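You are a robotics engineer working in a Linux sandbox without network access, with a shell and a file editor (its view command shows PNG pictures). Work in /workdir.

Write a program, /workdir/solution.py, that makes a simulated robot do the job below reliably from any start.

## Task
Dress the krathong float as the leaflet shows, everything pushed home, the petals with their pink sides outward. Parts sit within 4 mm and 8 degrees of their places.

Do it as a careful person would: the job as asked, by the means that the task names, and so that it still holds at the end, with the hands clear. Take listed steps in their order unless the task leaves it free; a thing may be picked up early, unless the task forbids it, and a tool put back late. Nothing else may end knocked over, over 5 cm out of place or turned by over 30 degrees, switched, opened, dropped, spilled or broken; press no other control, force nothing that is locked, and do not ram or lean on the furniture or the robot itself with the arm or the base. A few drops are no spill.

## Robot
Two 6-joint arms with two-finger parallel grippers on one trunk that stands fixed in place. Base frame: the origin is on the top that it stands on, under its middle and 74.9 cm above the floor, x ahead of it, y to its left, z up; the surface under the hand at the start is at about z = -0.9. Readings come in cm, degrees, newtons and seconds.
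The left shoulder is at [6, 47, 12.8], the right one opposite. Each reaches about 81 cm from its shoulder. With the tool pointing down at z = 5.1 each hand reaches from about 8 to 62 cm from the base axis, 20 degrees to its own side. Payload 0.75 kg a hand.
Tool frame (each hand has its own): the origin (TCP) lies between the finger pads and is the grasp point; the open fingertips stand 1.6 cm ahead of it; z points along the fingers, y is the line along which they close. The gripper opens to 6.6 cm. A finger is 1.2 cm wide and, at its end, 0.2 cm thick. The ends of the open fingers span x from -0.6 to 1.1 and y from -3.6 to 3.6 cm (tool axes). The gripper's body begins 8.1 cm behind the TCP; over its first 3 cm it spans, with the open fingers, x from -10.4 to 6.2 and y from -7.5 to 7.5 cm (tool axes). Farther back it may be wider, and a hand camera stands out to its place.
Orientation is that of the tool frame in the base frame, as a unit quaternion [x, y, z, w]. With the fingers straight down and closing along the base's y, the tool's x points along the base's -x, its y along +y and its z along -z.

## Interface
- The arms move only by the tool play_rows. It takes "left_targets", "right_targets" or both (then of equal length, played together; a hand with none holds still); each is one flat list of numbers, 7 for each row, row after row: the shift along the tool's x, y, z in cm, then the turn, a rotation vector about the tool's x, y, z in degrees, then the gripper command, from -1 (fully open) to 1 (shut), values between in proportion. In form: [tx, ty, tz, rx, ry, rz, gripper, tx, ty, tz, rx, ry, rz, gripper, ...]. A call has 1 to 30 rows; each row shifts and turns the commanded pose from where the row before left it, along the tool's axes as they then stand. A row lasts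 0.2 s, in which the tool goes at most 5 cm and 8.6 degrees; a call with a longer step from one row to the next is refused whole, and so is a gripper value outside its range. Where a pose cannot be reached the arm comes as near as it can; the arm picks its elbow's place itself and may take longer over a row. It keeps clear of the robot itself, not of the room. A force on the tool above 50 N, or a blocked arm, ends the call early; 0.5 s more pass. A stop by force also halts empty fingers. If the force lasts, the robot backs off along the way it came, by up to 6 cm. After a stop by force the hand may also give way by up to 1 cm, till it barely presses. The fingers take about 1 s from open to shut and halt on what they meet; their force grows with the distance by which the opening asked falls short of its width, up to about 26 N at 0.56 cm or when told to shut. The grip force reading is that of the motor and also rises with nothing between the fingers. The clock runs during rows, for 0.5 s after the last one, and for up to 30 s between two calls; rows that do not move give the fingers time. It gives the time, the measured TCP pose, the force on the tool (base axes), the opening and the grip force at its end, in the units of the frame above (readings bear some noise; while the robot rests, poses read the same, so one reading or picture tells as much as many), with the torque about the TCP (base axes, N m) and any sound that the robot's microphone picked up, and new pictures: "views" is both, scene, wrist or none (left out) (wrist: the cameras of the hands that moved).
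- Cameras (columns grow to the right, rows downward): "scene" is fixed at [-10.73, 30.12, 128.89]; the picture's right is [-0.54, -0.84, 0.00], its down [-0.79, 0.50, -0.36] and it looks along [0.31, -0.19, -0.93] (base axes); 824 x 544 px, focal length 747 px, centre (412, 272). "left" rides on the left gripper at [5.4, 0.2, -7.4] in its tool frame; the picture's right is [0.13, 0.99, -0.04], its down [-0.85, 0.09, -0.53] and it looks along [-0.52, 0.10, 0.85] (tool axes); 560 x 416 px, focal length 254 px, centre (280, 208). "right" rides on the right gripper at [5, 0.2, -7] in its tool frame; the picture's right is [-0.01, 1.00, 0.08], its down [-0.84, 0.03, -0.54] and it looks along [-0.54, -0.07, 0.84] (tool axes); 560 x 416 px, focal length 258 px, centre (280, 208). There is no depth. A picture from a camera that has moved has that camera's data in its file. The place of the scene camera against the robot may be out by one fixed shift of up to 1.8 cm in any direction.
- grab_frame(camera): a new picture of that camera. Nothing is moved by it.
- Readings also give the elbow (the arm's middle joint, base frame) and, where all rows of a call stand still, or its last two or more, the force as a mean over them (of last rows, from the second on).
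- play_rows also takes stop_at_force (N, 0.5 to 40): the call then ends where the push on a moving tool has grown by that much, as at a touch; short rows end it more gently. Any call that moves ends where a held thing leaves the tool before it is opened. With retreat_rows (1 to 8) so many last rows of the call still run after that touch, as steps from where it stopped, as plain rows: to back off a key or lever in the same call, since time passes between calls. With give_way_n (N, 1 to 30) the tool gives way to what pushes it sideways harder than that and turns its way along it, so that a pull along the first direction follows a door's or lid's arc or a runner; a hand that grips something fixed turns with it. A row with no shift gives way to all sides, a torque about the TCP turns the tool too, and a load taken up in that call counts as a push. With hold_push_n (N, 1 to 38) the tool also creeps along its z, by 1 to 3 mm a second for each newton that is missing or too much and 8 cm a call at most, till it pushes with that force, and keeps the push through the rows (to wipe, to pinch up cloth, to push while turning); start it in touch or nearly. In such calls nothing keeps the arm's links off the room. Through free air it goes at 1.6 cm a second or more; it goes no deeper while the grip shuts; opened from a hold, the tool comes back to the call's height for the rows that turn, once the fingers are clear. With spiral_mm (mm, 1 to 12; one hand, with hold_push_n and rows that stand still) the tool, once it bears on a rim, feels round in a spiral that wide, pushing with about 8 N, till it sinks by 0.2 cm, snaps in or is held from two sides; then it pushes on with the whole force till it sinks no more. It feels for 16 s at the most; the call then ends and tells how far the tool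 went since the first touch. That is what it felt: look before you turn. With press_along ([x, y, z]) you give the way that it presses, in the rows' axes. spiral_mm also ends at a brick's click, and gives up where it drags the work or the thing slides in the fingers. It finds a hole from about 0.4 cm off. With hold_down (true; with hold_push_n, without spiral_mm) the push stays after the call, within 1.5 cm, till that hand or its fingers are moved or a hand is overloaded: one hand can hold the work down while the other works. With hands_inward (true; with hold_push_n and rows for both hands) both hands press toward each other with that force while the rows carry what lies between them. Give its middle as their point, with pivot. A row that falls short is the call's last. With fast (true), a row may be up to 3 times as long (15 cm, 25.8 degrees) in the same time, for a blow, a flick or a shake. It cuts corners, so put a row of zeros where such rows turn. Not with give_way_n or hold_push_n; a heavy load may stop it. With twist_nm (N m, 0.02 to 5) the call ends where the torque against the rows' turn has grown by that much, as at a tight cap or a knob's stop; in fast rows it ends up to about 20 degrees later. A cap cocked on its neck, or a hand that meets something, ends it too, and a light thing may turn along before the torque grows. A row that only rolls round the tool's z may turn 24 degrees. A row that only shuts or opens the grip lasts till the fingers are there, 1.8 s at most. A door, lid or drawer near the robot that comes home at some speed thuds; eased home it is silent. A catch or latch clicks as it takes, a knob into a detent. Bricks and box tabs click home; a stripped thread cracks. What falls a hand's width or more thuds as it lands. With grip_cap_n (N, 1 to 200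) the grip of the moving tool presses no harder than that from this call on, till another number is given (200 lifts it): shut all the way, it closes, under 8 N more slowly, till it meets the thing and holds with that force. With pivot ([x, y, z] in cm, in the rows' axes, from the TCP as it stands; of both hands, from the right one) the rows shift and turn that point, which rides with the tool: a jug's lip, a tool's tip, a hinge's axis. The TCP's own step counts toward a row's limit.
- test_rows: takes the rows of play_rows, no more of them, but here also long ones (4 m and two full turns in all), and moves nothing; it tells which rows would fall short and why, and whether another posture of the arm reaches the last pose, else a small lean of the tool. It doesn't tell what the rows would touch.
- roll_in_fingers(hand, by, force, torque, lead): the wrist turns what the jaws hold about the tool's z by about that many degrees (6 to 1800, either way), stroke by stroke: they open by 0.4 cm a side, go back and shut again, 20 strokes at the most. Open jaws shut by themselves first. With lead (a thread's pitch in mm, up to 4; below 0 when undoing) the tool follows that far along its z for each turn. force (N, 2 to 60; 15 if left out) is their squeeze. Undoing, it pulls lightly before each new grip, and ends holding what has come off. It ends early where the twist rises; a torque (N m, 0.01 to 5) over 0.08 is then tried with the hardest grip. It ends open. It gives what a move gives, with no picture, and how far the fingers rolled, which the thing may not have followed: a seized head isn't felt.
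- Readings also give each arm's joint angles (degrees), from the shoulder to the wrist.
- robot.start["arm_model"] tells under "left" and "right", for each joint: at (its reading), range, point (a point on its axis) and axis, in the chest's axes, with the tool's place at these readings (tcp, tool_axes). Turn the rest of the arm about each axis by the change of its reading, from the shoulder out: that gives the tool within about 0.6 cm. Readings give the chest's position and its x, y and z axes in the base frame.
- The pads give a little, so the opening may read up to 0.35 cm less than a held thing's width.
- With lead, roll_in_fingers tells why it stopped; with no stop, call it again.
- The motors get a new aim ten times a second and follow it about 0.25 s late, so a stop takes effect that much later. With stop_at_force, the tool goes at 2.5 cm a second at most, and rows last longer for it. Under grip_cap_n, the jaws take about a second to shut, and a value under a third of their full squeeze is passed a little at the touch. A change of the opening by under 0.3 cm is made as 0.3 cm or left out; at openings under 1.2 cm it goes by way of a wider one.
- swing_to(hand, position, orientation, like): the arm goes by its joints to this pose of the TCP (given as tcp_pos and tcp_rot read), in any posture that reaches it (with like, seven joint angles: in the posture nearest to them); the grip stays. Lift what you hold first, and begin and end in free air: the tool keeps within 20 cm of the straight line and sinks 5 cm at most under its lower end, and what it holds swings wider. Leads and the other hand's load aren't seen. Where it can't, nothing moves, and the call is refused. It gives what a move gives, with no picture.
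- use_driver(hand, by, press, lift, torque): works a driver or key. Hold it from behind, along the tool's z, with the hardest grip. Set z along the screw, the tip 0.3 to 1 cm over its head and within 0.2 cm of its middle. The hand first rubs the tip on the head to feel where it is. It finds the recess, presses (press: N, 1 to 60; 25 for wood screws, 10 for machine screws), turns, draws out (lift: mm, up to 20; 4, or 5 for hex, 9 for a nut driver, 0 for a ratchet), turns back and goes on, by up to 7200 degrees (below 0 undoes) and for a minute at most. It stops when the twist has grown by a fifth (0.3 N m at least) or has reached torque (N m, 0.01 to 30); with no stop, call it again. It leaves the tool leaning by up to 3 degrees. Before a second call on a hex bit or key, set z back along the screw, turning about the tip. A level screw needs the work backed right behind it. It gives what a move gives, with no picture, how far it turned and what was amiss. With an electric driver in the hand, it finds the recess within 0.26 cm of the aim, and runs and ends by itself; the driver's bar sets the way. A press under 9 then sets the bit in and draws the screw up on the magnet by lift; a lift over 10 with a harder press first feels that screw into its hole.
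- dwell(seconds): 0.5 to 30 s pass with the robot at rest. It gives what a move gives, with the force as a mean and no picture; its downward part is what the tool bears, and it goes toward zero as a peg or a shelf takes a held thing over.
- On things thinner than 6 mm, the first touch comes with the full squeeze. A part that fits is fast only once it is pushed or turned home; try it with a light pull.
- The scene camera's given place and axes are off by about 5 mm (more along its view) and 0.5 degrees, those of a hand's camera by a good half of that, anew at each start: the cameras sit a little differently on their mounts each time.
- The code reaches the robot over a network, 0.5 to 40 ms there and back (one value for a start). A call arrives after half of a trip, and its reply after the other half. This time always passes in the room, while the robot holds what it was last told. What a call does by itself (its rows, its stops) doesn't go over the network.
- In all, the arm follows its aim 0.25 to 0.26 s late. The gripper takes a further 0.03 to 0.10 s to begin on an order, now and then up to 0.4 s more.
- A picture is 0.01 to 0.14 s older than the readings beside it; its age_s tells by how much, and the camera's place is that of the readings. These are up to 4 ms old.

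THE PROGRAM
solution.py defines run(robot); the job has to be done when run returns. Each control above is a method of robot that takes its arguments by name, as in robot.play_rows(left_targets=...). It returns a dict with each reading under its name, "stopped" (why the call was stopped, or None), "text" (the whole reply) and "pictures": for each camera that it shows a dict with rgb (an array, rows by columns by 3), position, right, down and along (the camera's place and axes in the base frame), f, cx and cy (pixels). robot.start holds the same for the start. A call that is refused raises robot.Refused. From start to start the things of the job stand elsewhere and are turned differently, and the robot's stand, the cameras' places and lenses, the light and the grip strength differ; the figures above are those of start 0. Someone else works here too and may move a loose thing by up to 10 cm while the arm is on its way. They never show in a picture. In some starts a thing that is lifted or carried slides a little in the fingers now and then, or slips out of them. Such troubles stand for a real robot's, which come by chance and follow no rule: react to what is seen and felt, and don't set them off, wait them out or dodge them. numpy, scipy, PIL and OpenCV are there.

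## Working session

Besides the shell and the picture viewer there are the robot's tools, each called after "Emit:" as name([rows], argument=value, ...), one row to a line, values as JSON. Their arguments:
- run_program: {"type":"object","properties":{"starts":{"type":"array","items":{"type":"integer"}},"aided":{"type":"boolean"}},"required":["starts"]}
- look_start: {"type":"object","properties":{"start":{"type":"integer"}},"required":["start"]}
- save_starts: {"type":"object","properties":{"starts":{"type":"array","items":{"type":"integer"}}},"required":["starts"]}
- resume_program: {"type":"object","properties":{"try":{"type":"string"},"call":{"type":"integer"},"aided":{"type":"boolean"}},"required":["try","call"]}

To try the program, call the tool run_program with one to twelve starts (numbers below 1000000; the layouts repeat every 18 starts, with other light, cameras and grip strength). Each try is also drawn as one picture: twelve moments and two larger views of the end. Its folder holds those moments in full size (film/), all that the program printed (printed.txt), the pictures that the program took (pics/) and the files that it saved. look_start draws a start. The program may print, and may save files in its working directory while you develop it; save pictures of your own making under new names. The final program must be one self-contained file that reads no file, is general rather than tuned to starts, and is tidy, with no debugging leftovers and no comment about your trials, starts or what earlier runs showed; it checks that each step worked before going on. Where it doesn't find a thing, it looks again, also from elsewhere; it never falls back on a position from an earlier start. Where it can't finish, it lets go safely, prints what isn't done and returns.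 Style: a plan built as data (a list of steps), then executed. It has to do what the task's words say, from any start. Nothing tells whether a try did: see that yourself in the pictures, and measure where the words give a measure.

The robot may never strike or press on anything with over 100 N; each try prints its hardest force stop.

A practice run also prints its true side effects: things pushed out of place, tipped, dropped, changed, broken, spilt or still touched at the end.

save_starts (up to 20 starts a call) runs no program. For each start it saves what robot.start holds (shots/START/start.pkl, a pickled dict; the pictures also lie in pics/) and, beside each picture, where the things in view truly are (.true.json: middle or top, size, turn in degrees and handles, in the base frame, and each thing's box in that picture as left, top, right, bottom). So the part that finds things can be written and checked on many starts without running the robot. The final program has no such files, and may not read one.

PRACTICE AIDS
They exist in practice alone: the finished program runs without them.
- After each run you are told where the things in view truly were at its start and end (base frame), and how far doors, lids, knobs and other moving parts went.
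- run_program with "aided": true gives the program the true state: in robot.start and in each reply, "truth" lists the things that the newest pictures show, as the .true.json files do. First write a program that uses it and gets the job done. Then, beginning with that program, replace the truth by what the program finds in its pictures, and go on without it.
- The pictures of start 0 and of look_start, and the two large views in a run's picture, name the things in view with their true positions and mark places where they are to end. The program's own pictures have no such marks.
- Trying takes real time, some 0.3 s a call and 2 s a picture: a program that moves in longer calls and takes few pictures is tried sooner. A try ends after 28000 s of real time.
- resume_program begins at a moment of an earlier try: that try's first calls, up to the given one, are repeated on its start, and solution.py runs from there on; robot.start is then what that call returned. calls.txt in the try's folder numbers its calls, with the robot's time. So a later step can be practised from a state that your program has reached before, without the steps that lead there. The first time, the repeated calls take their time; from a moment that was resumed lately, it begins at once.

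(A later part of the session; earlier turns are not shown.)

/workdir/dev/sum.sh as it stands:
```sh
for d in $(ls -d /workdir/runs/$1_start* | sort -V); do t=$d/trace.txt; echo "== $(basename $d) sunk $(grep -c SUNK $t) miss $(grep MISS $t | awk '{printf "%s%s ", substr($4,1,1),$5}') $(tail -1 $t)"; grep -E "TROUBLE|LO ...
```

Emit:
run_program(starts=[193,194,195,196,197,187,188,189,184,183,180,181])

```text
start 193: the program ran to its end; ended at 2270 s after 1573 calls; force stops 0; side effects: none; picture: runs/016_start193/film.png
truly, at the start (base frame, cm): banana trunk float middle [39.8, -2.3, 1.3], turned -88.0 degrees; marigold middle [28.2, -23.3, 2.5], turned -176.0 degrees; marigold middle [28.7, -30.3, 2.5], turned 28.0 degrees; marigold middle [29.2, -37.3, 2.5], turned -177.0 degrees; marigold middle [34.9, -26.1, 2.5], turned 103.0 degrees; marigold middle [35.5, -33.5, 2.5], turned 131.0 degrees; folded leaf petal middle [21.7, 33.2, 4.7], turned -89.0 degrees; folded leaf petal middle [22.0, 22.9, 4.7], turned -89.0 degrees; folded leaf petal middle [28.8, 33.3, 4.7], turned -89.0 degrees; folded leaf petal middle [29.1, 23.1, 4.7], turned -89.0 degrees; folded leaf petal middle [35.9, 33.5, 4.7], turned -89.0 degrees; folded leaf petal middle [36.2, 23.2, 4.7], turned -89.0 degrees; folded leaf petal middle [43.0, 33.7, 4.7], turned -88.0 degrees; folded leaf petal middle [43.3, 23.4, 4.7], turned -89.0 degrees; yellow candle middle [42.2, -29.3, 4.9], turned -155.0 degrees; incense stick middle [48.8, -21.2, 7.9], turned -86.0 degrees
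truly, at the end (base frame, cm): banana trunk float middle [40.3, -3.0, 1.3], turned -90.0 degrees; marigold middle [36.4, -0.1, 3.8], turned 134.0 degrees; marigold middle [41.8, 1.6, 3.8], turned 5.0 degrees; marigold middle [36.5, -5.8, 3.8], turned 168.0 degrees; marigold middle [45.2, -3.0, 3.8], turned 158.0 degrees; marigold middle [41.9, -7.6, 3.8], turned 112.0 degrees; folded leaf petal middle [40.3, 5.4, 6.1], turned 180.0 degrees; folded leaf petal middle [45.8, 2.5, 6.1], turned 136.0 degrees; folded leaf petal middle [32.0, -3.0, 6.1], turned -90.0 degrees; folded leaf petal middle [48.7, -3.0, 6.1], turned 90.0 degrees; folded leaf petal middle [45.8, -8.5, 6.1], turned 46.0 degrees; folded leaf petal middle [34.9, 2.5, 6.1], turned -135.0 degrees; folded leaf petal middle [34.9, -8.5, 6.1], turned -45.0 degrees; folded leaf petal middle [40.4, -11.4, 6.1], turned -1.0 degrees; yellow candle middle [40.3, -3.0, 6.2], turned -69.0 degrees; incense stick middle [39.3, -4.7, 9.2], turned -67.0 degrees
The krathong is dressed.

start 194: the program ran to its end; ended at 1605 s after 1060 calls; force stops 0; side effects: none; picture: runs/016_start194/film.png
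truly, at the start (base frame, cm): banana trunk float middle [34.7, 1.8, 1.7], turned -84.0 degrees; marigold middle [24.9, -26.6, 2.9], turned 107.0 degrees; marigold middle [25.4, -33.7, 2.9], turned 40.0 degrees; marigold middle [31.2, -22.3, 2.9], turned -114.0 degrees; marigold middle [31.8, -29.9, 2.9], turned -111.0 degrees; folded leaf petal middle [17.1, 34.2, 5.2], turned -84.0 degrees; folded leaf petal middle [18.3, 23.7, 5.2], turned -84.0 degrees; folded leaf petal middle [24.4, 35.0, 5.2], turned -84.0 degrees; folded leaf petal middle [25.5, 24.5, 5.2], turned -84.0 degrees; folded leaf petal middle [31.6, 35.8, 5.2], turned -84.0 degrees; folded leaf petal middle [32.7, 25.4, 5.2], turned -84.0 degrees; folded leaf petal middle [38.8, 36.6, 5.2], turned -83.0 degrees; folded leaf petal middle [40.0, 26.2, 5.2], turned -84.0 degrees; yellow candle middle [38.7, -25.5, 5.4], turned 5.0 degrees; incense stick middle [45.0, -17.2, 8.4], turned -86.0 degrees; incense stick middle [46.1, -25.1, 8.4], turned -86.0 degrees
truly, at the end (base frame, cm): banana trunk float middle [34.8, 1.6, 1.7], turned -84.0 degrees; marigold middle [35.8, 6.5, 4.2], turned -163.0 degrees; marigold middle [30.5, 4.1, 4.2], turned 150.0 degrees; marigold middle [39.8, 2.1, 4.2], turned 20.0 degrees; marigold middle [36.8, -2.9, 4.2], turned -63.0 degrees; marigold middle [31.1, -1.7, 4.2], turned -43.0 degrees; folded leaf petal middle [28.7, 6.7, 6.6], turned -129.0 degrees; folded leaf petal middle [33.9, 10.2, 6.6], turned -174.0 degrees; folded leaf petal middle [26.2, 0.8, 6.6], turned -85.0 degrees; folded leaf petal middle [39.8, 7.7, 6.6], turned 141.0 degrees; folded leaf petal middle [40.9, -3.4, 6.5], turned 51.0 degrees; folded leaf petal middle [43.4, 2.5, 6.5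], turned 95.0 degrees; folded leaf petal middle [29.8, -4.5, 6.6], turned -40.0 degrees; folded leaf petal middle [35.7, -7.0, 6.6], turned 6.0 degrees; yellow candle middle [34.7, 1.6, 6.7], turned 51.0 degrees; incense stick middle [33.7, -0.6, 9.8], turned -57.0 degrees
The krathong is dressed.

start 195: the program ran to its end; ended at 2092 s after 1383 calls; force stops 0; side effects: none; picture: runs/016_start195/film.png
truly, at the start (base frame, cm): banana trunk float middle [39.9, -7.0, 1.1], turned -89.0 degrees; marigold middle [28.4, -27.0, 2.2], turned 102.0 degrees; marigold middle [29.3, -33.9, 2.2], turned 142.0 degrees; marigold middle [30.1, -40.8, 2.2], turned 110.0 degrees; marigold middle [35.3, -29.4, 2.2], turned -148.0 degrees; marigold middle [36.2, -36.8, 2.2], turned 158.0 degrees; folded leaf petal middle [19.2, 28.1, 4.5], turned -86.0 degrees; folded leaf petal middle [19.8, 17.9, 4.5], turned -86.0 degrees; folded leaf petal middle [26.2, 28.6, 4.5], turned -86.0 degrees; folded leaf petal middle [26.9, 18.4, 4.5], turned -86.0 degrees; folded leaf petal middle [33.3, 29.0, 4.5], turned -86.0 degrees; folded leaf petal middle [33.9, 18.8, 4.5], turned -86.0 degrees; folded leaf petal middle [40.4, 29.5, 4.5], turned -86.0 degrees; folded leaf petal middle [41.0, 19.3, 4.5], turned -86.0 degrees; yellow candle middle [42.7, -32.3, 4.7], turned -176.0 degrees; incense stick middle [48.8, -23.8, 7.6], turned -83.0 degrees
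truly, at the end (base frame, cm): banana trunk float middle [40.4, -4.9, 1.1], turned -86.0 degrees; marigold middle [41.5, -0.3, 3.5], turned 30.0 degrees; marigold middle [42.1, -9.4, 3.5], turned 142.0 degrees; marigold middle [45.2, -4.6, 3.5], turned 101.0 degrees; marigold middle [36.2, -2.4, 3.5], turned -57.0 degrees; marigold middle [36.7, -8.0, 3.5], turned 92.0 degrees; folded leaf petal middle [34.5, 0.1, 5.8], turned -131.0 degrees; folded leaf petal middle [48.7, -4.4, 5.8], turned 94.0 degrees; folded leaf petal middle [32.0, -5.5, 5.8], turned -86.0 degrees; folded leaf petal middle [39.8, 3.4, 5.8], turned -176.0 degrees; folded leaf petal middle [46.2, -10.0, 5.8], turned 49.0 degrees; folded leaf petal middle [45.4, 0.9, 5.8], turned 139.0 degrees; folded leaf petal middle [35.3, -10.8, 5.8], turned -41.0 degrees; folded leaf petal middle [40.9, -13.3, 5.8], turned 6.0 degrees; yellow candle middle [40.4, -5.0, 6.0], turned -127.0 degrees; incense stick middle [39.3, -7.1, 8.9], turned -68.0 degrees
The krathong is dressed.

start 196: the program ran to its end; ended at 1646 s after 1111 calls; force stops 0; side effects: none; picture: runs/016_start196/film.png
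truly, at the start (base frame, cm): banana trunk float middle [40.6, -1.5, 1.9], turned -98.0 degrees; marigold middle [24.8, -18.8, 3.2], turned -109.0 degrees; marigold middle [24.2, -26.1, 3.2], turned 22.0 degrees; marigold middle [23.6, -33.4, 3.2], turned -153.0 degrees; marigold middle [31.3, -22.8, 3.2], turned -82.0 degrees; marigold middle [30.7, -30.6, 3.2], turned 134.0 degrees; folded leaf petal middle [27.5, 36.4, 5.5], turned -94.0 degrees; folded leaf petal middle [26.7, 25.6, 5.5], turned -94.0 degrees; folded leaf petal middle [34.9, 35.8, 5.5], turned -94.0 degrees; folded leaf petal middle [34.1, 25.1, 5.5], turned -94.0 degrees; folded leaf petal middle [42.3, 35.3, 5.5], turned -94.0 degrees; folded leaf petal middle [41.5, 24.6, 5.5], turned -94.0 degrees; folded leaf petal middle [49.7, 34.8, 5.5], turned -94.0 degrees; folded leaf petal middle [48.9, 24.0, 5.5], turned -94.0 degrees; yellow candle middle [38.3, -27.3, 5.7], turned 106.0 degrees; incense stick middle [46.2, -20.1, 8.8], turned -95.0 degrees
truly, at the end (base frame, cm): banana trunk float middle [40.6, -2.1, 1.9], turned -97.0 degrees; marigold middle [42.7, 2.5, 4.5], turned -11.0 degrees; marigold middle [36.1, -4.6, 4.5], turned -13.0 degrees; marigold middle [45.6, -2.8, 4.5], turned 143.0 degrees; marigold middle [41.5, -7.1, 4.5], turned -36.0 degrees; marigold middle [36.9, 1.4, 4.5], turned 177.0 degrees; folded leaf petal middle [31.8, -1.0, 6.9], turned -98.0 degrees; folded leaf petal middle [35.6, 4.3, 6.9], turned -142.0 degrees; folded leaf petal middle [34.2, -7.1, 6.9], turned -52.0 degrees; folded leaf petal middle [41.7, 6.6, 6.9], turned 173.0 degrees; folded leaf petal middle [39.5, -10.8, 6.9], turned -7.0 degrees; folded leaf petal middle [46.9, 2.9,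 6.9], turned 127.0 degrees; folded leaf petal middle [49.3, -3.2, 6.9], turned 83.0 degrees; folded leaf petal middle [45.5, -8.5, 6.9], turned 38.0 degrees; yellow candle middle [40.6, -2.1, 7.1], turned 127.0 degrees; incense stick middle [39.0, -4.1, 10.2], turned -78.0 degrees
The krathong is dressed.

start 197: the program ran to its end; ended at 1551 s after 1036 calls; force stops 0; side effects: none; picture: runs/016_start197/film.png
truly, at the start (base frame, cm): banana trunk float middle [36.5, 2.1, 1.5], turned -95.0 degrees; marigold middle [20.1, -17.8, 2.7], turned 40.0 degrees; marigold middle [19.9, -24.9, 2.7], turned -58.0 degrees; marigold middle [19.6, -32.0, 2.7], turned -49.0 degrees; marigold middle [26.6, -21.4, 2.7], turned 66.0 degrees; marigold middle [26.4, -28.9, 2.7], turned 16.0 degrees; folded leaf petal middle [26.3, 38.5, 5.0], turned -98.0 degrees; folded leaf petal middle [24.7, 28.2, 5.0], turned -98.0 degrees; folded leaf petal middle [33.4, 37.4, 5.0], turned -98.0 degrees; folded leaf petal middle [31.9, 27.1, 5.0], turned -98.0 degrees; folded leaf petal middle [40.5, 36.4, 5.0], turned -98.0 degrees; folded leaf petal middle [39.0, 26.1, 5.0], turned -98.0 degrees; folded leaf petal middle [47.6, 35.3, 5.0], turned -98.0 degrees; folded leaf petal middle [46.1, 25.0, 5.0], turned -98.0 degrees; yellow candle middle [33.6, -25.4, 5.1], turned -73.0 degrees; incense stick middle [40.7, -18.0, 8.1], turned -92.0 degrees
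truly, at the end (base frame, cm): banana trunk float middle [36.6, 2.4, 1.5], turned -95.0 degrees; marigold middle [32.4, -0.1, 4.0], turned -22.0 degrees; marigold middle [32.9, 5.6, 4.0], turned -119.0 degrees; marigold middle [38.6, 6.9, 4.0], turned -104.0 degrees; marigold middle [41.5, 1.9, 4.0], turned 108.0 degrees; marigold middle [37.7, -2.4, 4.0], turned -19.0 degrees; folded leaf petal middle [42.6, 7.4, 6.3], turned 130.0 degrees; folded leaf petal middle [45.1, 1.6, 6.3], turned 83.0 degrees; folded leaf petal middle [28.1, 3.2, 6.3], turned -95.0 degrees; folded leaf petal middle [31.6, 8.4, 6.3], turned -140.0 degrees; folded leaf petal middle [35.8, -6.1, 6.3], turned -5.0 degrees; folded leaf petal middle [37.4, 10.9, 6.3], turned 175.0 degrees; folded leaf petal middle [41.6, -3.7, 6.3], turned 40.0 degrees; folded leaf petal middle [30.6, -2.6, 6.3], turned -51.0 degrees; yellow candle middle [36.6, 2.4, 6.5], turned -14.0 degrees; incense stick middle [35.2, 0.5, 9.5], turned -75.0 degrees
The krathong is dressed.

start 187: the program ran to its end; ended at 1588 s after 1077 calls; force stops 0; side effects: none; picture: runs/016_start187/film.png
truly, at the start (base frame, cm): banana trunk float middle [36.4, -2.1, 1.6], turned -90.0 degrees; marigold middle [24.2, -22.3, 2.8], turned 28.0 degrees; marigold middle [24.5, -29.6, 2.8], turned -129.0 degrees; marigold middle [24.8, -36.8, 2.8], turned 86.0 degrees; marigold middle [31.1, -25.4, 2.8], turned -118.0 degrees; marigold middle [31.5, -33.1, 2.8], turned -150.0 degrees; folded leaf petal middle [20.2, 36.0, 5.2], turned -97.0 degrees; folded leaf petal middle [19.0, 25.4, 5.2], turned -97.0 degrees; folded leaf petal middle [27.5, 35.2, 5.2], turned -97.0 degrees; folded leaf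 petal middle [26.3, 24.5, 5.2], turned -97.0 degrees; folded leaf petal middle [34.9, 34.3, 5.2], turned -97.0 degrees; folded leaf petal middle [33.6, 23.7, 5.2], turned -97.0 degrees; folded leaf petal middle [42.2, 33.5, 5.2], turned -96.0 degrees; folded leaf petal middle [41.0, 22.8, 5.2], turned -97.0 degrees; yellow candle middle [38.6, -28.9, 5.3], turned 81.0 degrees; incense stick middle [45.3, -20.8, 8.5], turned -87.0 degrees
truly, at the end (base frame, cm): banana trunk float middle [36.8, -1.9, 1.6], turned -91.0 degrees; marigold middle [38.4, 2.9, 4.2], turned -10.0 degrees; marigold middle [32.7, -4.7, 4.2], turned -159.0 degrees; marigold middle [41.8, -1.9, 4.2], turned 56.0 degrees; marigold middle [38.3, -6.7, 4.2], turned -68.0 degrees; marigold middle [32.7, 1.1, 4.2], turned -98.0 degrees; folded leaf petal middle [31.1, 3.9, 6.5], turned -136.0 degrees; folded leaf petal middle [36.9, 6.9, 6.5], turned 179.0 degrees; folded leaf petal middle [28.1, -1.8, 6.5], turned -92.0 degrees; folded leaf petal middle [42.5, 3.8, 6.5], turned 135.0 degrees; folded leaf petal middle [31.1, -7.5, 6.5], turned -46.0 degrees; folded leaf petal middle [45.5, -1.9, 6.5], turned 89.0 degrees; folded leaf petal middle [36.7, -10.6, 6.5], turned -1.0 degrees; folded leaf petal middle [42.4, -7.6, 6.5], turned 45.0 degrees; yellow candle middle [36.8, -1.9, 6.7], turned 107.0 degrees; incense stick middle [35.9, -3.6, 9.8], turned -67.0 degrees
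The krathong is dressed.

start 188: the program ran to its end; ended at 1613 s after 1055 calls; force stops 0; side effects: none; picture: runs/016_start188/film.png
truly, at the start (base frame, cm): banana trunk float middle [38.8, -2.1, 1.8], turned -90.0 degrees; marigold middle [29.9, -25.3, 2.9], turned 177.0 degrees; marigold middle [31.4, -32.1, 2.9], turned 151.0 degrees; marigold middle [32.9, -38.9, 2.9], turned -46.0 degrees; marigold middle [36.9, -27.0, 2.9], turned -119.0 degrees; marigold middle [38.5, -34.3, 2.9], turned -56.0 degrees; folded leaf petal middle [18.5, 28.3, 5.2], turned -76.0 degrees; folded leaf petal middle [21.0, 18.4, 5.2], turned -76.0 degrees; folded leaf petal middle [25.4, 30.0, 5.2], turned -76.0 degrees; folded leaf petal middle [27.9, 20.1, 5.2], turned -76.0 degrees; folded leaf petal middle [32.3, 31.7, 5.2], turned -76.0 degrees; folded leaf petal middle [34.8, 21.8, 5.2], turned -76.0 degrees; folded leaf petal middle [39.2, 33.4, 5.2], turned -76.0 degrees; folded leaf petal middle [41.6, 23.5, 5.2], turned -76.0 degrees; yellow candle middle [44.6, -29.2, 5.4], turned 165.0 degrees; incense stick middle [49.5, -20.3, 8.3], turned -78.0 degrees
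truly, at the end (base frame, cm): banana trunk float middle [38.9, -2.4, 1.8], turned -90.0 degrees; marigold middle [43.7, -2.4, 4.2], turned 159.0 degrees; marigold middle [35.0, 0.5, 4.2], turned 119.0 degrees; marigold middle [40.4, -7.0, 4.2], turned -54.0 degrees; marigold middle [35.0, -5.2, 4.2], turned -55.0 degrees; marigold middle [40.4, 2.2, 4.2], turned -61.0 degrees; folded leaf petal middle [39.0, 5.9, 6.5], turned 180.0 degrees; folded leaf petal middle [44.5, 3.0, 6.5], turned 135.0 degrees; folded leaf petal middle [44.4, -7.9, 6.5], turned 45.0 degrees; folded leaf petal middle [47.2, -2.5, 6.5], turned 90.0 degrees; folded leaf petal middle [30.6, -2.4, 6.5], turned -90.0 degrees; folded leaf petal middle [33.4, 3.1, 6.5], turned -135.0 degrees; folded leaf petal middle [33.4, -7.9, 6.5], turned -45.0 degrees; folded leaf petal middle [38.9, -10.7, 6.5], turned 0.0 degrees; yellow candle middle [38.9, -2.4, 6.7], turned -167.0 degrees; incense stick middle [38.1, -4.1, 9.6], turned -58.0 degrees
The krathong is dressed.

start 189: the program ran to its end; ended at 1845 s after 1211 calls; force stops 0; side effects: none; picture: runs/016_start189/film.png
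truly, at the start (base frame, cm): banana trunk float middle [36.7, -2.7, 1.8], turned -94.0 degrees; marigold middle [24.2, -22.5, 3.0], turned 151.0 degrees; marigold middle [23.9, -29.4, 3.0], turned 170.0 degrees; marigold middle [23.7, -36.4, 3.0], turned 142.0 degrees; marigold middle [30.5, -26.0, 3.0], turned -121.0 degrees; marigold middle [30.3, -33.4, 3.0], turned 104.0 degrees; folded leaf petal middle [25.3, 32.6, 5.2], turned -92.0 degrees; folded leaf petal middle [25.0, 22.5, 5.2], turned -92.0 degrees; folded leaf petal middle [32.4, 32.4, 5.2], turned -92.0 degrees; folded leaf petal middle [32.0, 22.2, 5.2], turned -92.0 degrees; folded leaf petal middle [39.4, 32.2, 5.2], turned -92.0 degrees; folded leaf petal middle [39.1, 22.0, 5.2], turned -92.0 degrees; folded leaf petal middle [46.4, 31.9, 5.2], turned -92.0 degrees; folded leaf petal middle [46.1, 21.7, 5.2], turned -92.0 degrees; yellow candle middle [37.4, -29.9, 5.4], turned -64.0 degrees; incense stick middle [44.5, -22.5, 8.3], turned -92.0 degrees
truly, at the end (base frame, cm): banana trunk float middle [36.8, -2.7, 1.8], turned -96.0 degrees; marigold middle [38.7, 1.7, 4.3], turned 113.0 degrees; marigold middle [41.5, -3.2, 4.3], turned 165.0 degrees; marigold middle [32.6, -5.1, 4.3], turned 105.0 degrees; marigold middle [37.8, -7.4, 4.3], turned -73.0 degrees; marigold middle [33.2, 0.5, 4.3], turned 153.0 degrees; folded leaf petal middle [37.6, 5.6, 6.5], turned 174.0 degrees; folded leaf petal middle [42.7, 2.2, 6.5], turned 131.0 degrees; folded leaf petal middle [30.9, -7.6, 6.5], turned -50.0 degrees; folded leaf petal middle [45.0, -3.5, 6.5], turned 84.0 degrees; folded leaf petal middle [28.5, -1.9, 6.5], turned -95.0 degrees; folded leaf petal middle [31.9, 3.2, 6.5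], turned -140.0 degrees; folded leaf petal middle [36.0, -11.0, 6.5], turned -6.0 degrees; folded leaf petal middle [41.7, -8.6, 6.5], turned 40.0 degrees; yellow candle middle [36.8, -2.7, 6.7], turned -17.0 degrees; incense stick middle [35.6, -4.2, 9.6], turned -66.0 degrees
The krathong is dressed.

start 184: the program ran to its end; ended at 1685 s after 1134 calls; force stops 0; side effects: none; picture: runs/016_start184/film.png
truly, at the start (base frame, cm): banana trunk float middle [38.8, -3.1, 1.2], turned -86.0 degrees; marigold middle [28.0, -24.7, 2.4], turned -99.0 degrees; marigold middle [28.6, -31.9, 2.4], turned 160.0 degrees; marigold middle [29.3, -39.1, 2.4], turned -95.0 degrees; marigold middle [35.0, -27.5, 2.4], turned -160.0 degrees; marigold middle [35.7, -35.1, 2.4], turned 58.0 degrees; folded leaf petal middle [23.0, 32.0, 4.7], turned -86.0 degrees; folded leaf petal middle [23.7, 21.5, 4.7], turned -86.0 degrees; folded leaf petal middle [30.3, 32.4, 4.7], turned -86.0 degrees; folded leaf petal middle [30.9, 21.9, 4.7], turned -86.0 degrees; folded leaf petal middle [37.5, 32.9, 4.7], turned -86.0 degrees; folded leaf petal middle [38.2, 22.4, 4.7], turned -86.0 degrees; folded leaf petal middle [44.8, 33.4, 4.7], turned -86.0 degrees; folded leaf petal middle [45.5, 22.9, 4.7], turned -86.0 degrees; yellow candle middle [42.5, -30.6, 4.9], turned -174.0 degrees; incense stick middle [49.0, -22.4, 7.9], turned -85.0 degrees
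truly, at the end (base frame, cm): banana trunk float middle [39.4, -3.4, 1.2], turned -87.0 degrees; marigold middle [40.6, 1.3, 3.7], turned -50.0 degrees; marigold middle [44.3, -3.1, 3.7], turned -139.0 degrees; marigold middle [35.2, -0.8, 3.7], turned -36.0 degrees; marigold middle [41.2, -8.0, 3.7], turned -108.0 degrees; marigold middle [35.6, -6.6, 3.7], turned 130.0 degrees; folded leaf petal middle [30.7, -4.0, 6.1], turned -87.0 degrees; folded leaf petal middle [33.4, 1.8, 6.1], turned -131.0 degrees; folded leaf petal middle [34.1, -9.4, 6.0], turned -42.0 degrees; folded leaf petal middle [44.7, 2.5, 6.1], turned 139.0 degrees; folded leaf petal middle [38.9, 5.2, 6.1], turned -177.0 degrees; folded leaf petal middle [48.0, -2.9, 6.1], turned 94.0 degrees; folded leaf petal middle [39.9, -12.0, 6.1], turned 4.0 degrees; folded leaf petal middle [45.3, -8.7, 6.0], turned 48.0 degrees; yellow candle middle [39.4, -3.4, 6.2], turned -126.0 degrees; incense stick middle [38.2, -5.6, 9.3], turned -61.0 degrees
The krathong is dressed.

start 183: the program ran to its end; ended at 2303 s after 1715 calls; force stops 0; side effects: none; picture: runs/016_start183/film.png
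truly, at the start (base frame, cm): banana trunk float middle [38.6, -3.0, 1.0], turned -74.0 degrees; marigold middle [27.9, -23.8, 2.2], turned 112.0 degrees; marigold middle [28.6, -31.0, 2.2], turned 39.0 degrees; marigold middle [29.2, -38.1, 2.2], turned 9.0 degrees; marigold middle [34.9, -26.5, 2.2], turned 85.0 degrees; marigold middle [35.6, -34.2, 2.2], turned 71.0 degrees; folded leaf petal middle [20.7, 32.0, 4.5], turned -89.0 degrees; folded leaf petal middle [20.8, 21.5, 4.5], turned -89.0 degrees; folded leaf petal middle [28.0, 32.1, 4.5], turned -89.0 degrees; folded leaf petal middle [28.1, 21.6, 4.5], turned -89.0 degrees; folded leaf petal middle [35.3, 32.3, 4.5], turned -89.0 degrees; folded leaf petal middle [35.4, 21.7, 4.5], turned -89.0 degrees; folded leaf petal middle [42.6, 32.4, 4.5], turned -89.0 degrees; folded leaf petal middle [42.7, 21.8, 4.5], turned -89.0 degrees; yellow candle middle [42.4, -29.7, 4.7], turned -79.0 degrees; incense stick middle [48.9, -21.5, 7.7], turned -85.0 degrees
truly, at the end (base frame, cm): banana trunk float middle [38.5, -2.2, 1.0], turned -74.0 degrees; marigold middle [33.8, -0.5, 3.5], turned 163.0 degrees; marigold middle [35.4, -6.1, 3.5], turned 119.0 degrees; marigold middle [41.3, -6.3, 3.5], turned 36.0 degrees; marigold middle [38.6, 2.8, 3.5], turned 145.0 degrees; marigold middle [43.3, -0.8, 3.5], turned 139.0 degrees; folded leaf petal middle [36.2, 6.1, 5.8], turned -164.0 degrees; folded leaf petal middle [40.8, -10.4, 5.8], turned 16.0 degrees; folded leaf petal middle [42.3, 4.9, 5.8], turned 151.0 degrees; folded leaf petal middle [31.4, 1.7, 5.8], turned -119.0 degrees; folded leaf petal middle [46.7, 0.1, 5.8], turned 106.0 degrees; folded leaf petal middle [45.5, -6.1, 5.8],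 turned 61.0 degrees; folded leaf petal middle [30.3, -4.5, 5.8], turned -73.0 degrees; folded leaf petal middle [34.6, -9.2, 5.8], turned -29.0 degrees; yellow candle middle [38.5, -2.2, 6.0], turned -28.0 degrees; incense stick middle [38.1, -4.1, 9.1], turned -39.0 degrees
The krathong is dressed.

start 180: the program ran to its end; ended at 1581 s after 1078 calls; force stops 0; side effects: none; picture: runs/016_start180/film.png
truly, at the start (base frame, cm): banana trunk float middle [35.9, 0.9, 1.1], turned -88.0 degrees; marigold middle [26.1, -19.3, 2.4], turned -30.0 degrees; marigold middle [26.8, -26.7, 2.4], turned -40.0 degrees; marigold middle [27.4, -34.2, 2.4], turned 15.0 degrees; marigold middle [33.4, -22.2, 2.4], turned -160.0 degrees; marigold middle [34.1, -30.1, 2.4], turned -44.0 degrees; folded leaf petal middle [18.6, 32.6, 4.8], turned -80.0 degrees; folded leaf petal middle [20.6, 21.8, 4.8], turned -80.0 degrees; folded leaf petal middle [26.1, 33.9, 4.8], turned -80.0 degrees; folded leaf petal middle [28.0, 23.1, 4.8], turned -80.0 degrees; folded leaf petal middle [33.5, 35.3, 4.8], turned -80.0 degrees; folded leaf petal middle [35.5, 24.5, 4.8], turned -80.0 degrees; folded leaf petal middle [41.0, 36.6, 4.8], turned -80.0 degrees; folded leaf petal middle [42.9, 25.8, 4.8], turned -80.0 degrees; yellow candle middle [41.2, -25.5, 4.9], turned -156.0 degrees; incense stick middle [47.7, -16.7, 8.1], turned -85.0 degrees
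truly, at the end (base frame, cm): banana trunk float middle [37.0, 0.3, 1.1], turned -87.0 degrees; marigold middle [42.1, 0.6, 3.7], turned -70.0 degrees; marigold middle [32.6, 3.1, 3.7], turned -87.0 degrees; marigold middle [38.8, -4.5, 3.7], turned -1.0 degrees; marigold middle [32.9, -3.0, 3.7], turned -102.0 degrees; marigold middle [38.3, 5.3, 3.7], turned -51.0 degrees; folded leaf petal middle [30.8, 5.8, 6.2], turned -131.0 degrees; folded leaf petal middle [28.0, -0.2, 6.2], turned -86.0 degrees; folded leaf petal middle [36.4, 9.3, 6.2], turned -177.0 degrees; folded leaf petal middle [37.5, -8.7, 6.2], turned 3.0 degrees; folded leaf petal middle [31.5, -5.9, 6.2], turned -42.0 degrees; folded leaf petal middle [45.9, 0.8, 6.2], turned 93.0 degrees; folded leaf petal middle [42.4, 6.4, 6.2], turned 138.0 degrees; folded leaf petal middle [43.1, -5.2, 6.2], turned 49.0 degrees; yellow candle middle [37.0, 0.3, 6.3], turned -149.0 degrees; incense stick middle [35.7, -1.9, 9.5], turned -63.0 degrees
The krathong is dressed.

start 181: the program ran to its end; ended at 1618 s after 1088 calls; force stops 0; side effects: none; picture: runs/016_start181/film.png
truly, at the start (base frame, cm): banana trunk float middle [37.0, 0.0, 1.6], turned -85.0 degrees; marigold middle [25.4, -18.5, 2.7], turned -32.0 degrees; marigold middle [25.5, -25.4, 2.7], turned 52.0 degrees; marigold middle [25.5, -32.3, 2.7], turned -103.0 degrees; marigold middle [31.9, -21.6, 2.7], turned -51.0 degrees; marigold middle [32.0, -29.0, 2.7], turned -31.0 degrees; folded leaf petal middle [22.0, 36.0, 5.0], turned -88.0 degrees; folded leaf petal middle [22.4, 25.8, 5.0], turned -88.0 degrees; folded leaf petal middle [29.0, 36.3, 5.0], turned -88.0 degrees; folded leaf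 petal middle [29.5, 26.1, 5.0], turned -88.0 degrees; folded leaf petal middle [36.0, 36.6, 5.0], turned -88.0 degrees; folded leaf petal middle [36.5, 26.4, 5.0], turned -88.0 degrees; folded leaf petal middle [43.1, 36.9, 5.0], turned -87.0 degrees; folded leaf petal middle [43.5, 26.7, 5.0], turned -88.0 degrees; yellow candle middle [38.8, -25.2, 5.1], turned 127.0 degrees; incense stick middle [45.8, -17.8, 8.1], turned -89.0 degrees
truly, at the end (base frame, cm): banana trunk float middle [36.6, -0.3, 1.6], turned -82.0 degrees; marigold middle [37.5, 4.4, 4.0], turned -68.0 degrees; marigold middle [33.2, -3.6, 4.0], turned 23.0 degrees; marigold middle [32.4, 2.0, 4.0], turned -125.0 degrees; marigold middle [38.7, -4.6, 4.0], turned -4.0 degrees; marigold middle [41.4, 0.3, 4.0], turned -51.0 degrees; folded leaf petal middle [41.3, 5.8, 6.3], turned 143.0 degrees; folded leaf petal middle [30.6, 4.3, 6.3], turned -127.0 degrees; folded leaf petal middle [32.0, -6.4, 6.3], turned -37.0 degrees; folded leaf petal middle [42.7, -5.0, 6.3], turned 53.0 degrees; folded leaf petal middle [44.9, 0.7, 6.3], turned 98.0 degrees; folded leaf petal middle [28.5, -1.4, 6.3], turned -82.0 degrees; folded leaf petal middle [35.6, 7.9, 6.3], turned -172.0 degrees; folded leaf petal middle [37.7, -8.5, 6.3], turned 7.0 degrees; yellow candle middle [36.6, -0.3, 6.4], turned -168.0 degrees; incense stick middle [35.7, -2.5, 9.4], turned -66.0 degrees
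The krathong is dressed.
```

```bash
cd /workdir; bash dev/sum.sh 016 12; ls runs/016_start183 runs/016_start183/film | head -40
```

```text
== 016_start180 sunk 20 miss i15  1078 1580 END 2865.16 69.13
== 016_start181 sunk 19 miss i15 i15 i15  1088 1618 END 2562.43 72.3
== 016_start183 sunk 20 miss p4 p4 p4 p5 p5 p5 p4 p4 p4 p4 p4 p4 p5 p5 p5 p1 p1 p1 p1 p1 p1 p1 p1 p2 p3 i14 i14 i14  1715 2303 END 3966.62 98.25
1265 1679 TROUBLE the petal won't go home
== 016_start184 sunk 19 miss p7 p7 p6  1134 1685 END 2965.17 69.15
== 016_start187 sunk 19 miss p5 i15  1077 1588 END 2873.34 65.42
== 016_start188 sunk 19 miss p2 p5 i15  1055 1613 END 2690.56 64.76
== 016_start189 sunk 19 miss c0  1211 1844 END 3032.63 80.27
28 62 no view right -30 30 0 21
1003 1507 TROUBLE the fingers missed the incense
== 016_start193 sunk 20 miss p3 i14 i14 i14 i14 i14 i14 i14 i14 i15 i15 i15 i15 i15 i15 i15 i15 i16 i16 i16 i16  1573 2269 END 4226.77 113.63
658 1114 TROUBLE the left hand can't reach its goal
1164 1754 TROUBLE the incense won't go home
1390 2026 TROUBLE the incense won't go home
== 016_start194 sunk 19 miss i14  1060 1604 END 2925.01 68.89
== 016_start195 sunk 21 miss p4 p4 p4 i14 i14 i16  1383 2092 END 4009.37 107.41
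400 685 TROUBLE the float is not where it was
994 1534 TROUBLE the float is not where it was
1199 1808 TROUBLE the incense did not stay in its hole
== 016_start196 sunk 20 miss m10 p1  1111 1646 END 2804.28 70.47
== 016_start197 sunk 18 miss p8 i15 i15  1036 1551 END 2722.05 66.11
runs/016_start183:
calls.txt
film
film.png
log.pkl
pics
printed.txt
solution.py
trace.txt

runs/016_start183/film:
00_0s.png
01_59s.png
02_112s.png
03_224s.png
04_358s.png
05_548s.png
06_799s.png
07_982s.png
08_1209s.png
09_1569s.png
10_1931s.png
11_2303s.png
```

View /workdir/runs/016_start183/film.png

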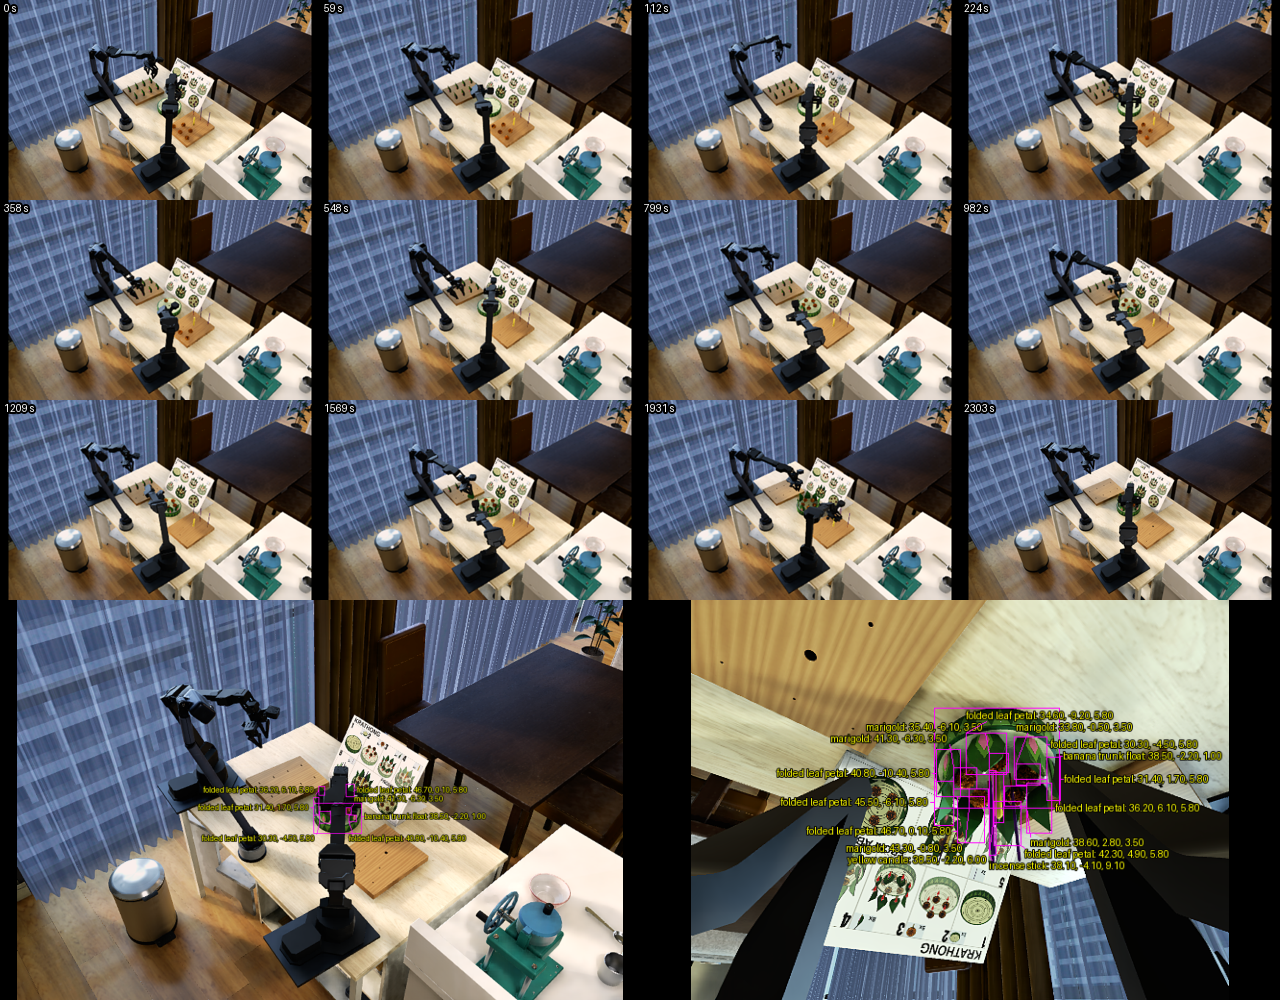

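```bash
cd /workdir && grep -E "cal |MISS|SUNK|stage petal|station" runs/016_start183/trace.txt | cut -c1-330 | awk '/MISS|SUNK/{printf "%s:%s%s%s=%s ", $1,substr($3,1,1),substr($4,1,1),$5,$7; next} {print}'; echo; echo; grep -E "cal |MISS|SUNK|stage inc|station" runs/016_start193/trace.txt | cut -c1-330 | awk '/MISS|SUNK/{printf "%s:%s%s%s=%s ", $1,substr($3,1,1),substr($4,1,1),$5,$7; next} {print}'; echo; cat dev/d5.py
```

```text
43 103 cal [38.19 -3.41  2.74] 15.38 96.28 0.13 16 [2.0, 1.1]
63 164 STEP choose_stations
63 164 station left 2.16 [21.19 -3.41  7.89]
63 164 station right 2.28 [23.19 -3.41  7.89]
109 291 cal [38.3  -3.32  2.88] 15.39 96.2 0.25 31 [1.9, 1.5]
109 291 stage petal 30.74 [('l', None, 4, 7.6, 25), ('l', None, 5, 7.6, 25), ('r', 5, 7, 7.6, 25), ('r', 4, 6, 7.6, 25), ('l', None, 4, 7.6, 25), ('l', None, 5, 7.6, 25), ('r', 5, 8, 7.6, 32), ('l', None, 5, 7.6, 25), ('l', None, 1, 7.6, 48), ('l', None, 2, 7.6, 25), ('l', None, 3, 7.6, 21)]
147:Sm10=1.95 202:Sm11=1.89 245:Sm12=1.97 282:Sm13=1.87 326:Sm9=2.0 366:Mp4=0.12 386:Mp4=0.06 401:Mp4=0.05 421:Sp4=1.92 454:Mp5=0.13 480:Mp5=0.03 497:Mp5=-0.1 515:Sp5=1.93 558:Sp7=1.83 601:Sp6=1.9 639:Mp4=0.07 671:Mp4=0.04 687:Mp4=0.08 707:Mp4=2.89 741:Mp4=-0.01 762:Mp4=0.07 781:Sp4=1.92 821:Mp5=-0.15 845:Sp5=1.98 888:Sp8=1.79 936:Mp5=0.08 964:Mp5=0.16 998:Sp5=1.95 1051:Mp1=-0.07 1085:Mp1=-0.11 1121:Mp1=0.55 1152:Mp1=-0.09 1176:Mp1=-0.02 1207:Mp1=-0.05 1224:Mp1=-0.03 1260:Mp1=-0.07 1275 1703 STEP choose_stations
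1275 1703 stage petal 9.97 [('l', None, 1, 7.5, 45), ('l', None, 2, 7.6, 25), ('l', None, 3, 7.6, 21)]
1298:Sp1=1.84 1333:Mp2=0.13 1358:Sp2=1.92 1391:Mp3=0.09 1425:Sp3=1.89 1469:Sc0=1.81 1519:Mi14=0.03 1551:Mi14=-0.08 1581:Mi14=-0.03 1611:Si14=1.95 1659:Si15=2.0 1705:Si16=1.95 

43 102 cal [39.9  -2.52  3.17] 1.38 93.44 0.17 14 [1.6, 1.4]
84 235 STEP choose_stations
84 235 station left 2.28 [24.9  -2.52  8.43]
84 235 station right 2.1 [24.9  -2.52  8.43]
132 370 cal [39.94 -2.57  3.25] 1.26 93.48 0.22 24 [1.6, 1.5]
132 370 stage incense 9.34 [('r', None, 14, 11.5, 25), ('r', None, 15, 11.5, 25), ('r', None, 16, 11.5, 25)]
174:Sm13=1.87 210:Sm10=1.88 248:Sm9=1.89 284:Sm11=1.85 323:Sm12=1.86 373:Sp6=1.75 414:Sp5=1.77 460:Sp7=1.81 524:Sp5=1.75 579:Sp8=1.75 629:Sp5=1.78 666 1136 STEP choose_stations
666 1136 stage incense 9.4 [('r', None, 14, 11.5, 25), ('r', None, 15, 11.5, 25), ('r', None, 16, 11.5, 25)]
689:Sp3=1.79 729:Sp4=1.78 778:Sp1=1.76 829:Sp2=1.8 868:Mp3=-0.44 890:Sp3=1.81 944:Sc0=1.82 988:Mi14=-0.04 1015:Mi14=-0.06 1039:Mi14=-0.06 1056:Mi14=-0.04 1078:Mi14=-0.03 1116:Mi14=-0.02 1134:Mi14=0.01 1162:Mi14=-0.09 1173 1778 STEP choose_stations
1173 1778 stage incense 9.44 [('r', None, 14, 11.3, 23), ('r', None, 15, 11.5, 25), ('r', None, 16, 11.5, 25)]
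1210:Si14=1.67 1247:Mi15=-0.13 1268:Mi15=-0.06 1285:Mi15=-0.04 1301:Mi15=-0.03 1331:Mi15=-0.09 1347:Mi15=-0.05 1363:Mi15=-0.06 1388:Mi15=-0.07 1399 2049 STEP choose_stations
1399 2049 stage incense 6.27 [('r', None, 15, 11.4, 21), ('r', None, 16, 11.4, 21)]
1429:Si15=1.72 1479:Mi16=-0.49 1499:Mi16=-0.08 1516:Mi16=-0.07 1533:Mi16=-0.06 1563:Si16=1.87 
exec(open('/workdir/dev/off.py').read())
import re
num=lambda s:np.array(s.split(),float)
SH=[0, 0, 0.1, -0.1, 0, 0.2, -0.2, 0]
for d in sorted(glob.glob(f'/workdir/runs/{sys.argv[1]}_start*')):
    lg=Log(d.split('/')[-1]); C=[]; reg=None
    for l in open(d+'/trace.txt'):
        w=l.split(); B=re.findall(r'\[([^\]]*)\]',l)
        if len(w)<3: continue
        if w[2]=='hover': C=[]; reg=[]; n0=int(w[0]); hv=num(B[0])
        elif w[2]=='register' and reg==[]: reg=num(B[0]).tolist(); 
        elif w[2]=='creep': C.append((float(w[3]),num(B[0])))
        elif w[2] in('SUNK','MISS') and w[3]==sys.argv[2] and (int(w[4]) in reg or len(reg)>1):
            h=list(lg.L[n0]['pictures'])[0]; T=lg.arm(n0,h).tool; ex=unit(T[:3,0]*[1,1,0]); ey=np.cross(ex,UP)
            i=next(i for i,c in enumerate(C) if c[0]==-.35 and all(x[0] in(-.35,-.5) for x in C[i:-1])); P=np.array([c[1] for c in C[i-1:-1]]); z=max(.1,P[:,2].min()+.05)
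            k=np.argmax(P[:,2]<=z); p=P[k] if k==0 else P[k]+(P[k-1]-P[k])*(z-P[k,2])/(P[k-1,2]-P[k,2])
            print(d[-3:],h[0],w[2],w[4],'x %.2f y %.2f'%(p@ex+SH[int(w[5])],p@ey),'depth',w[6],'hov',hv)
```

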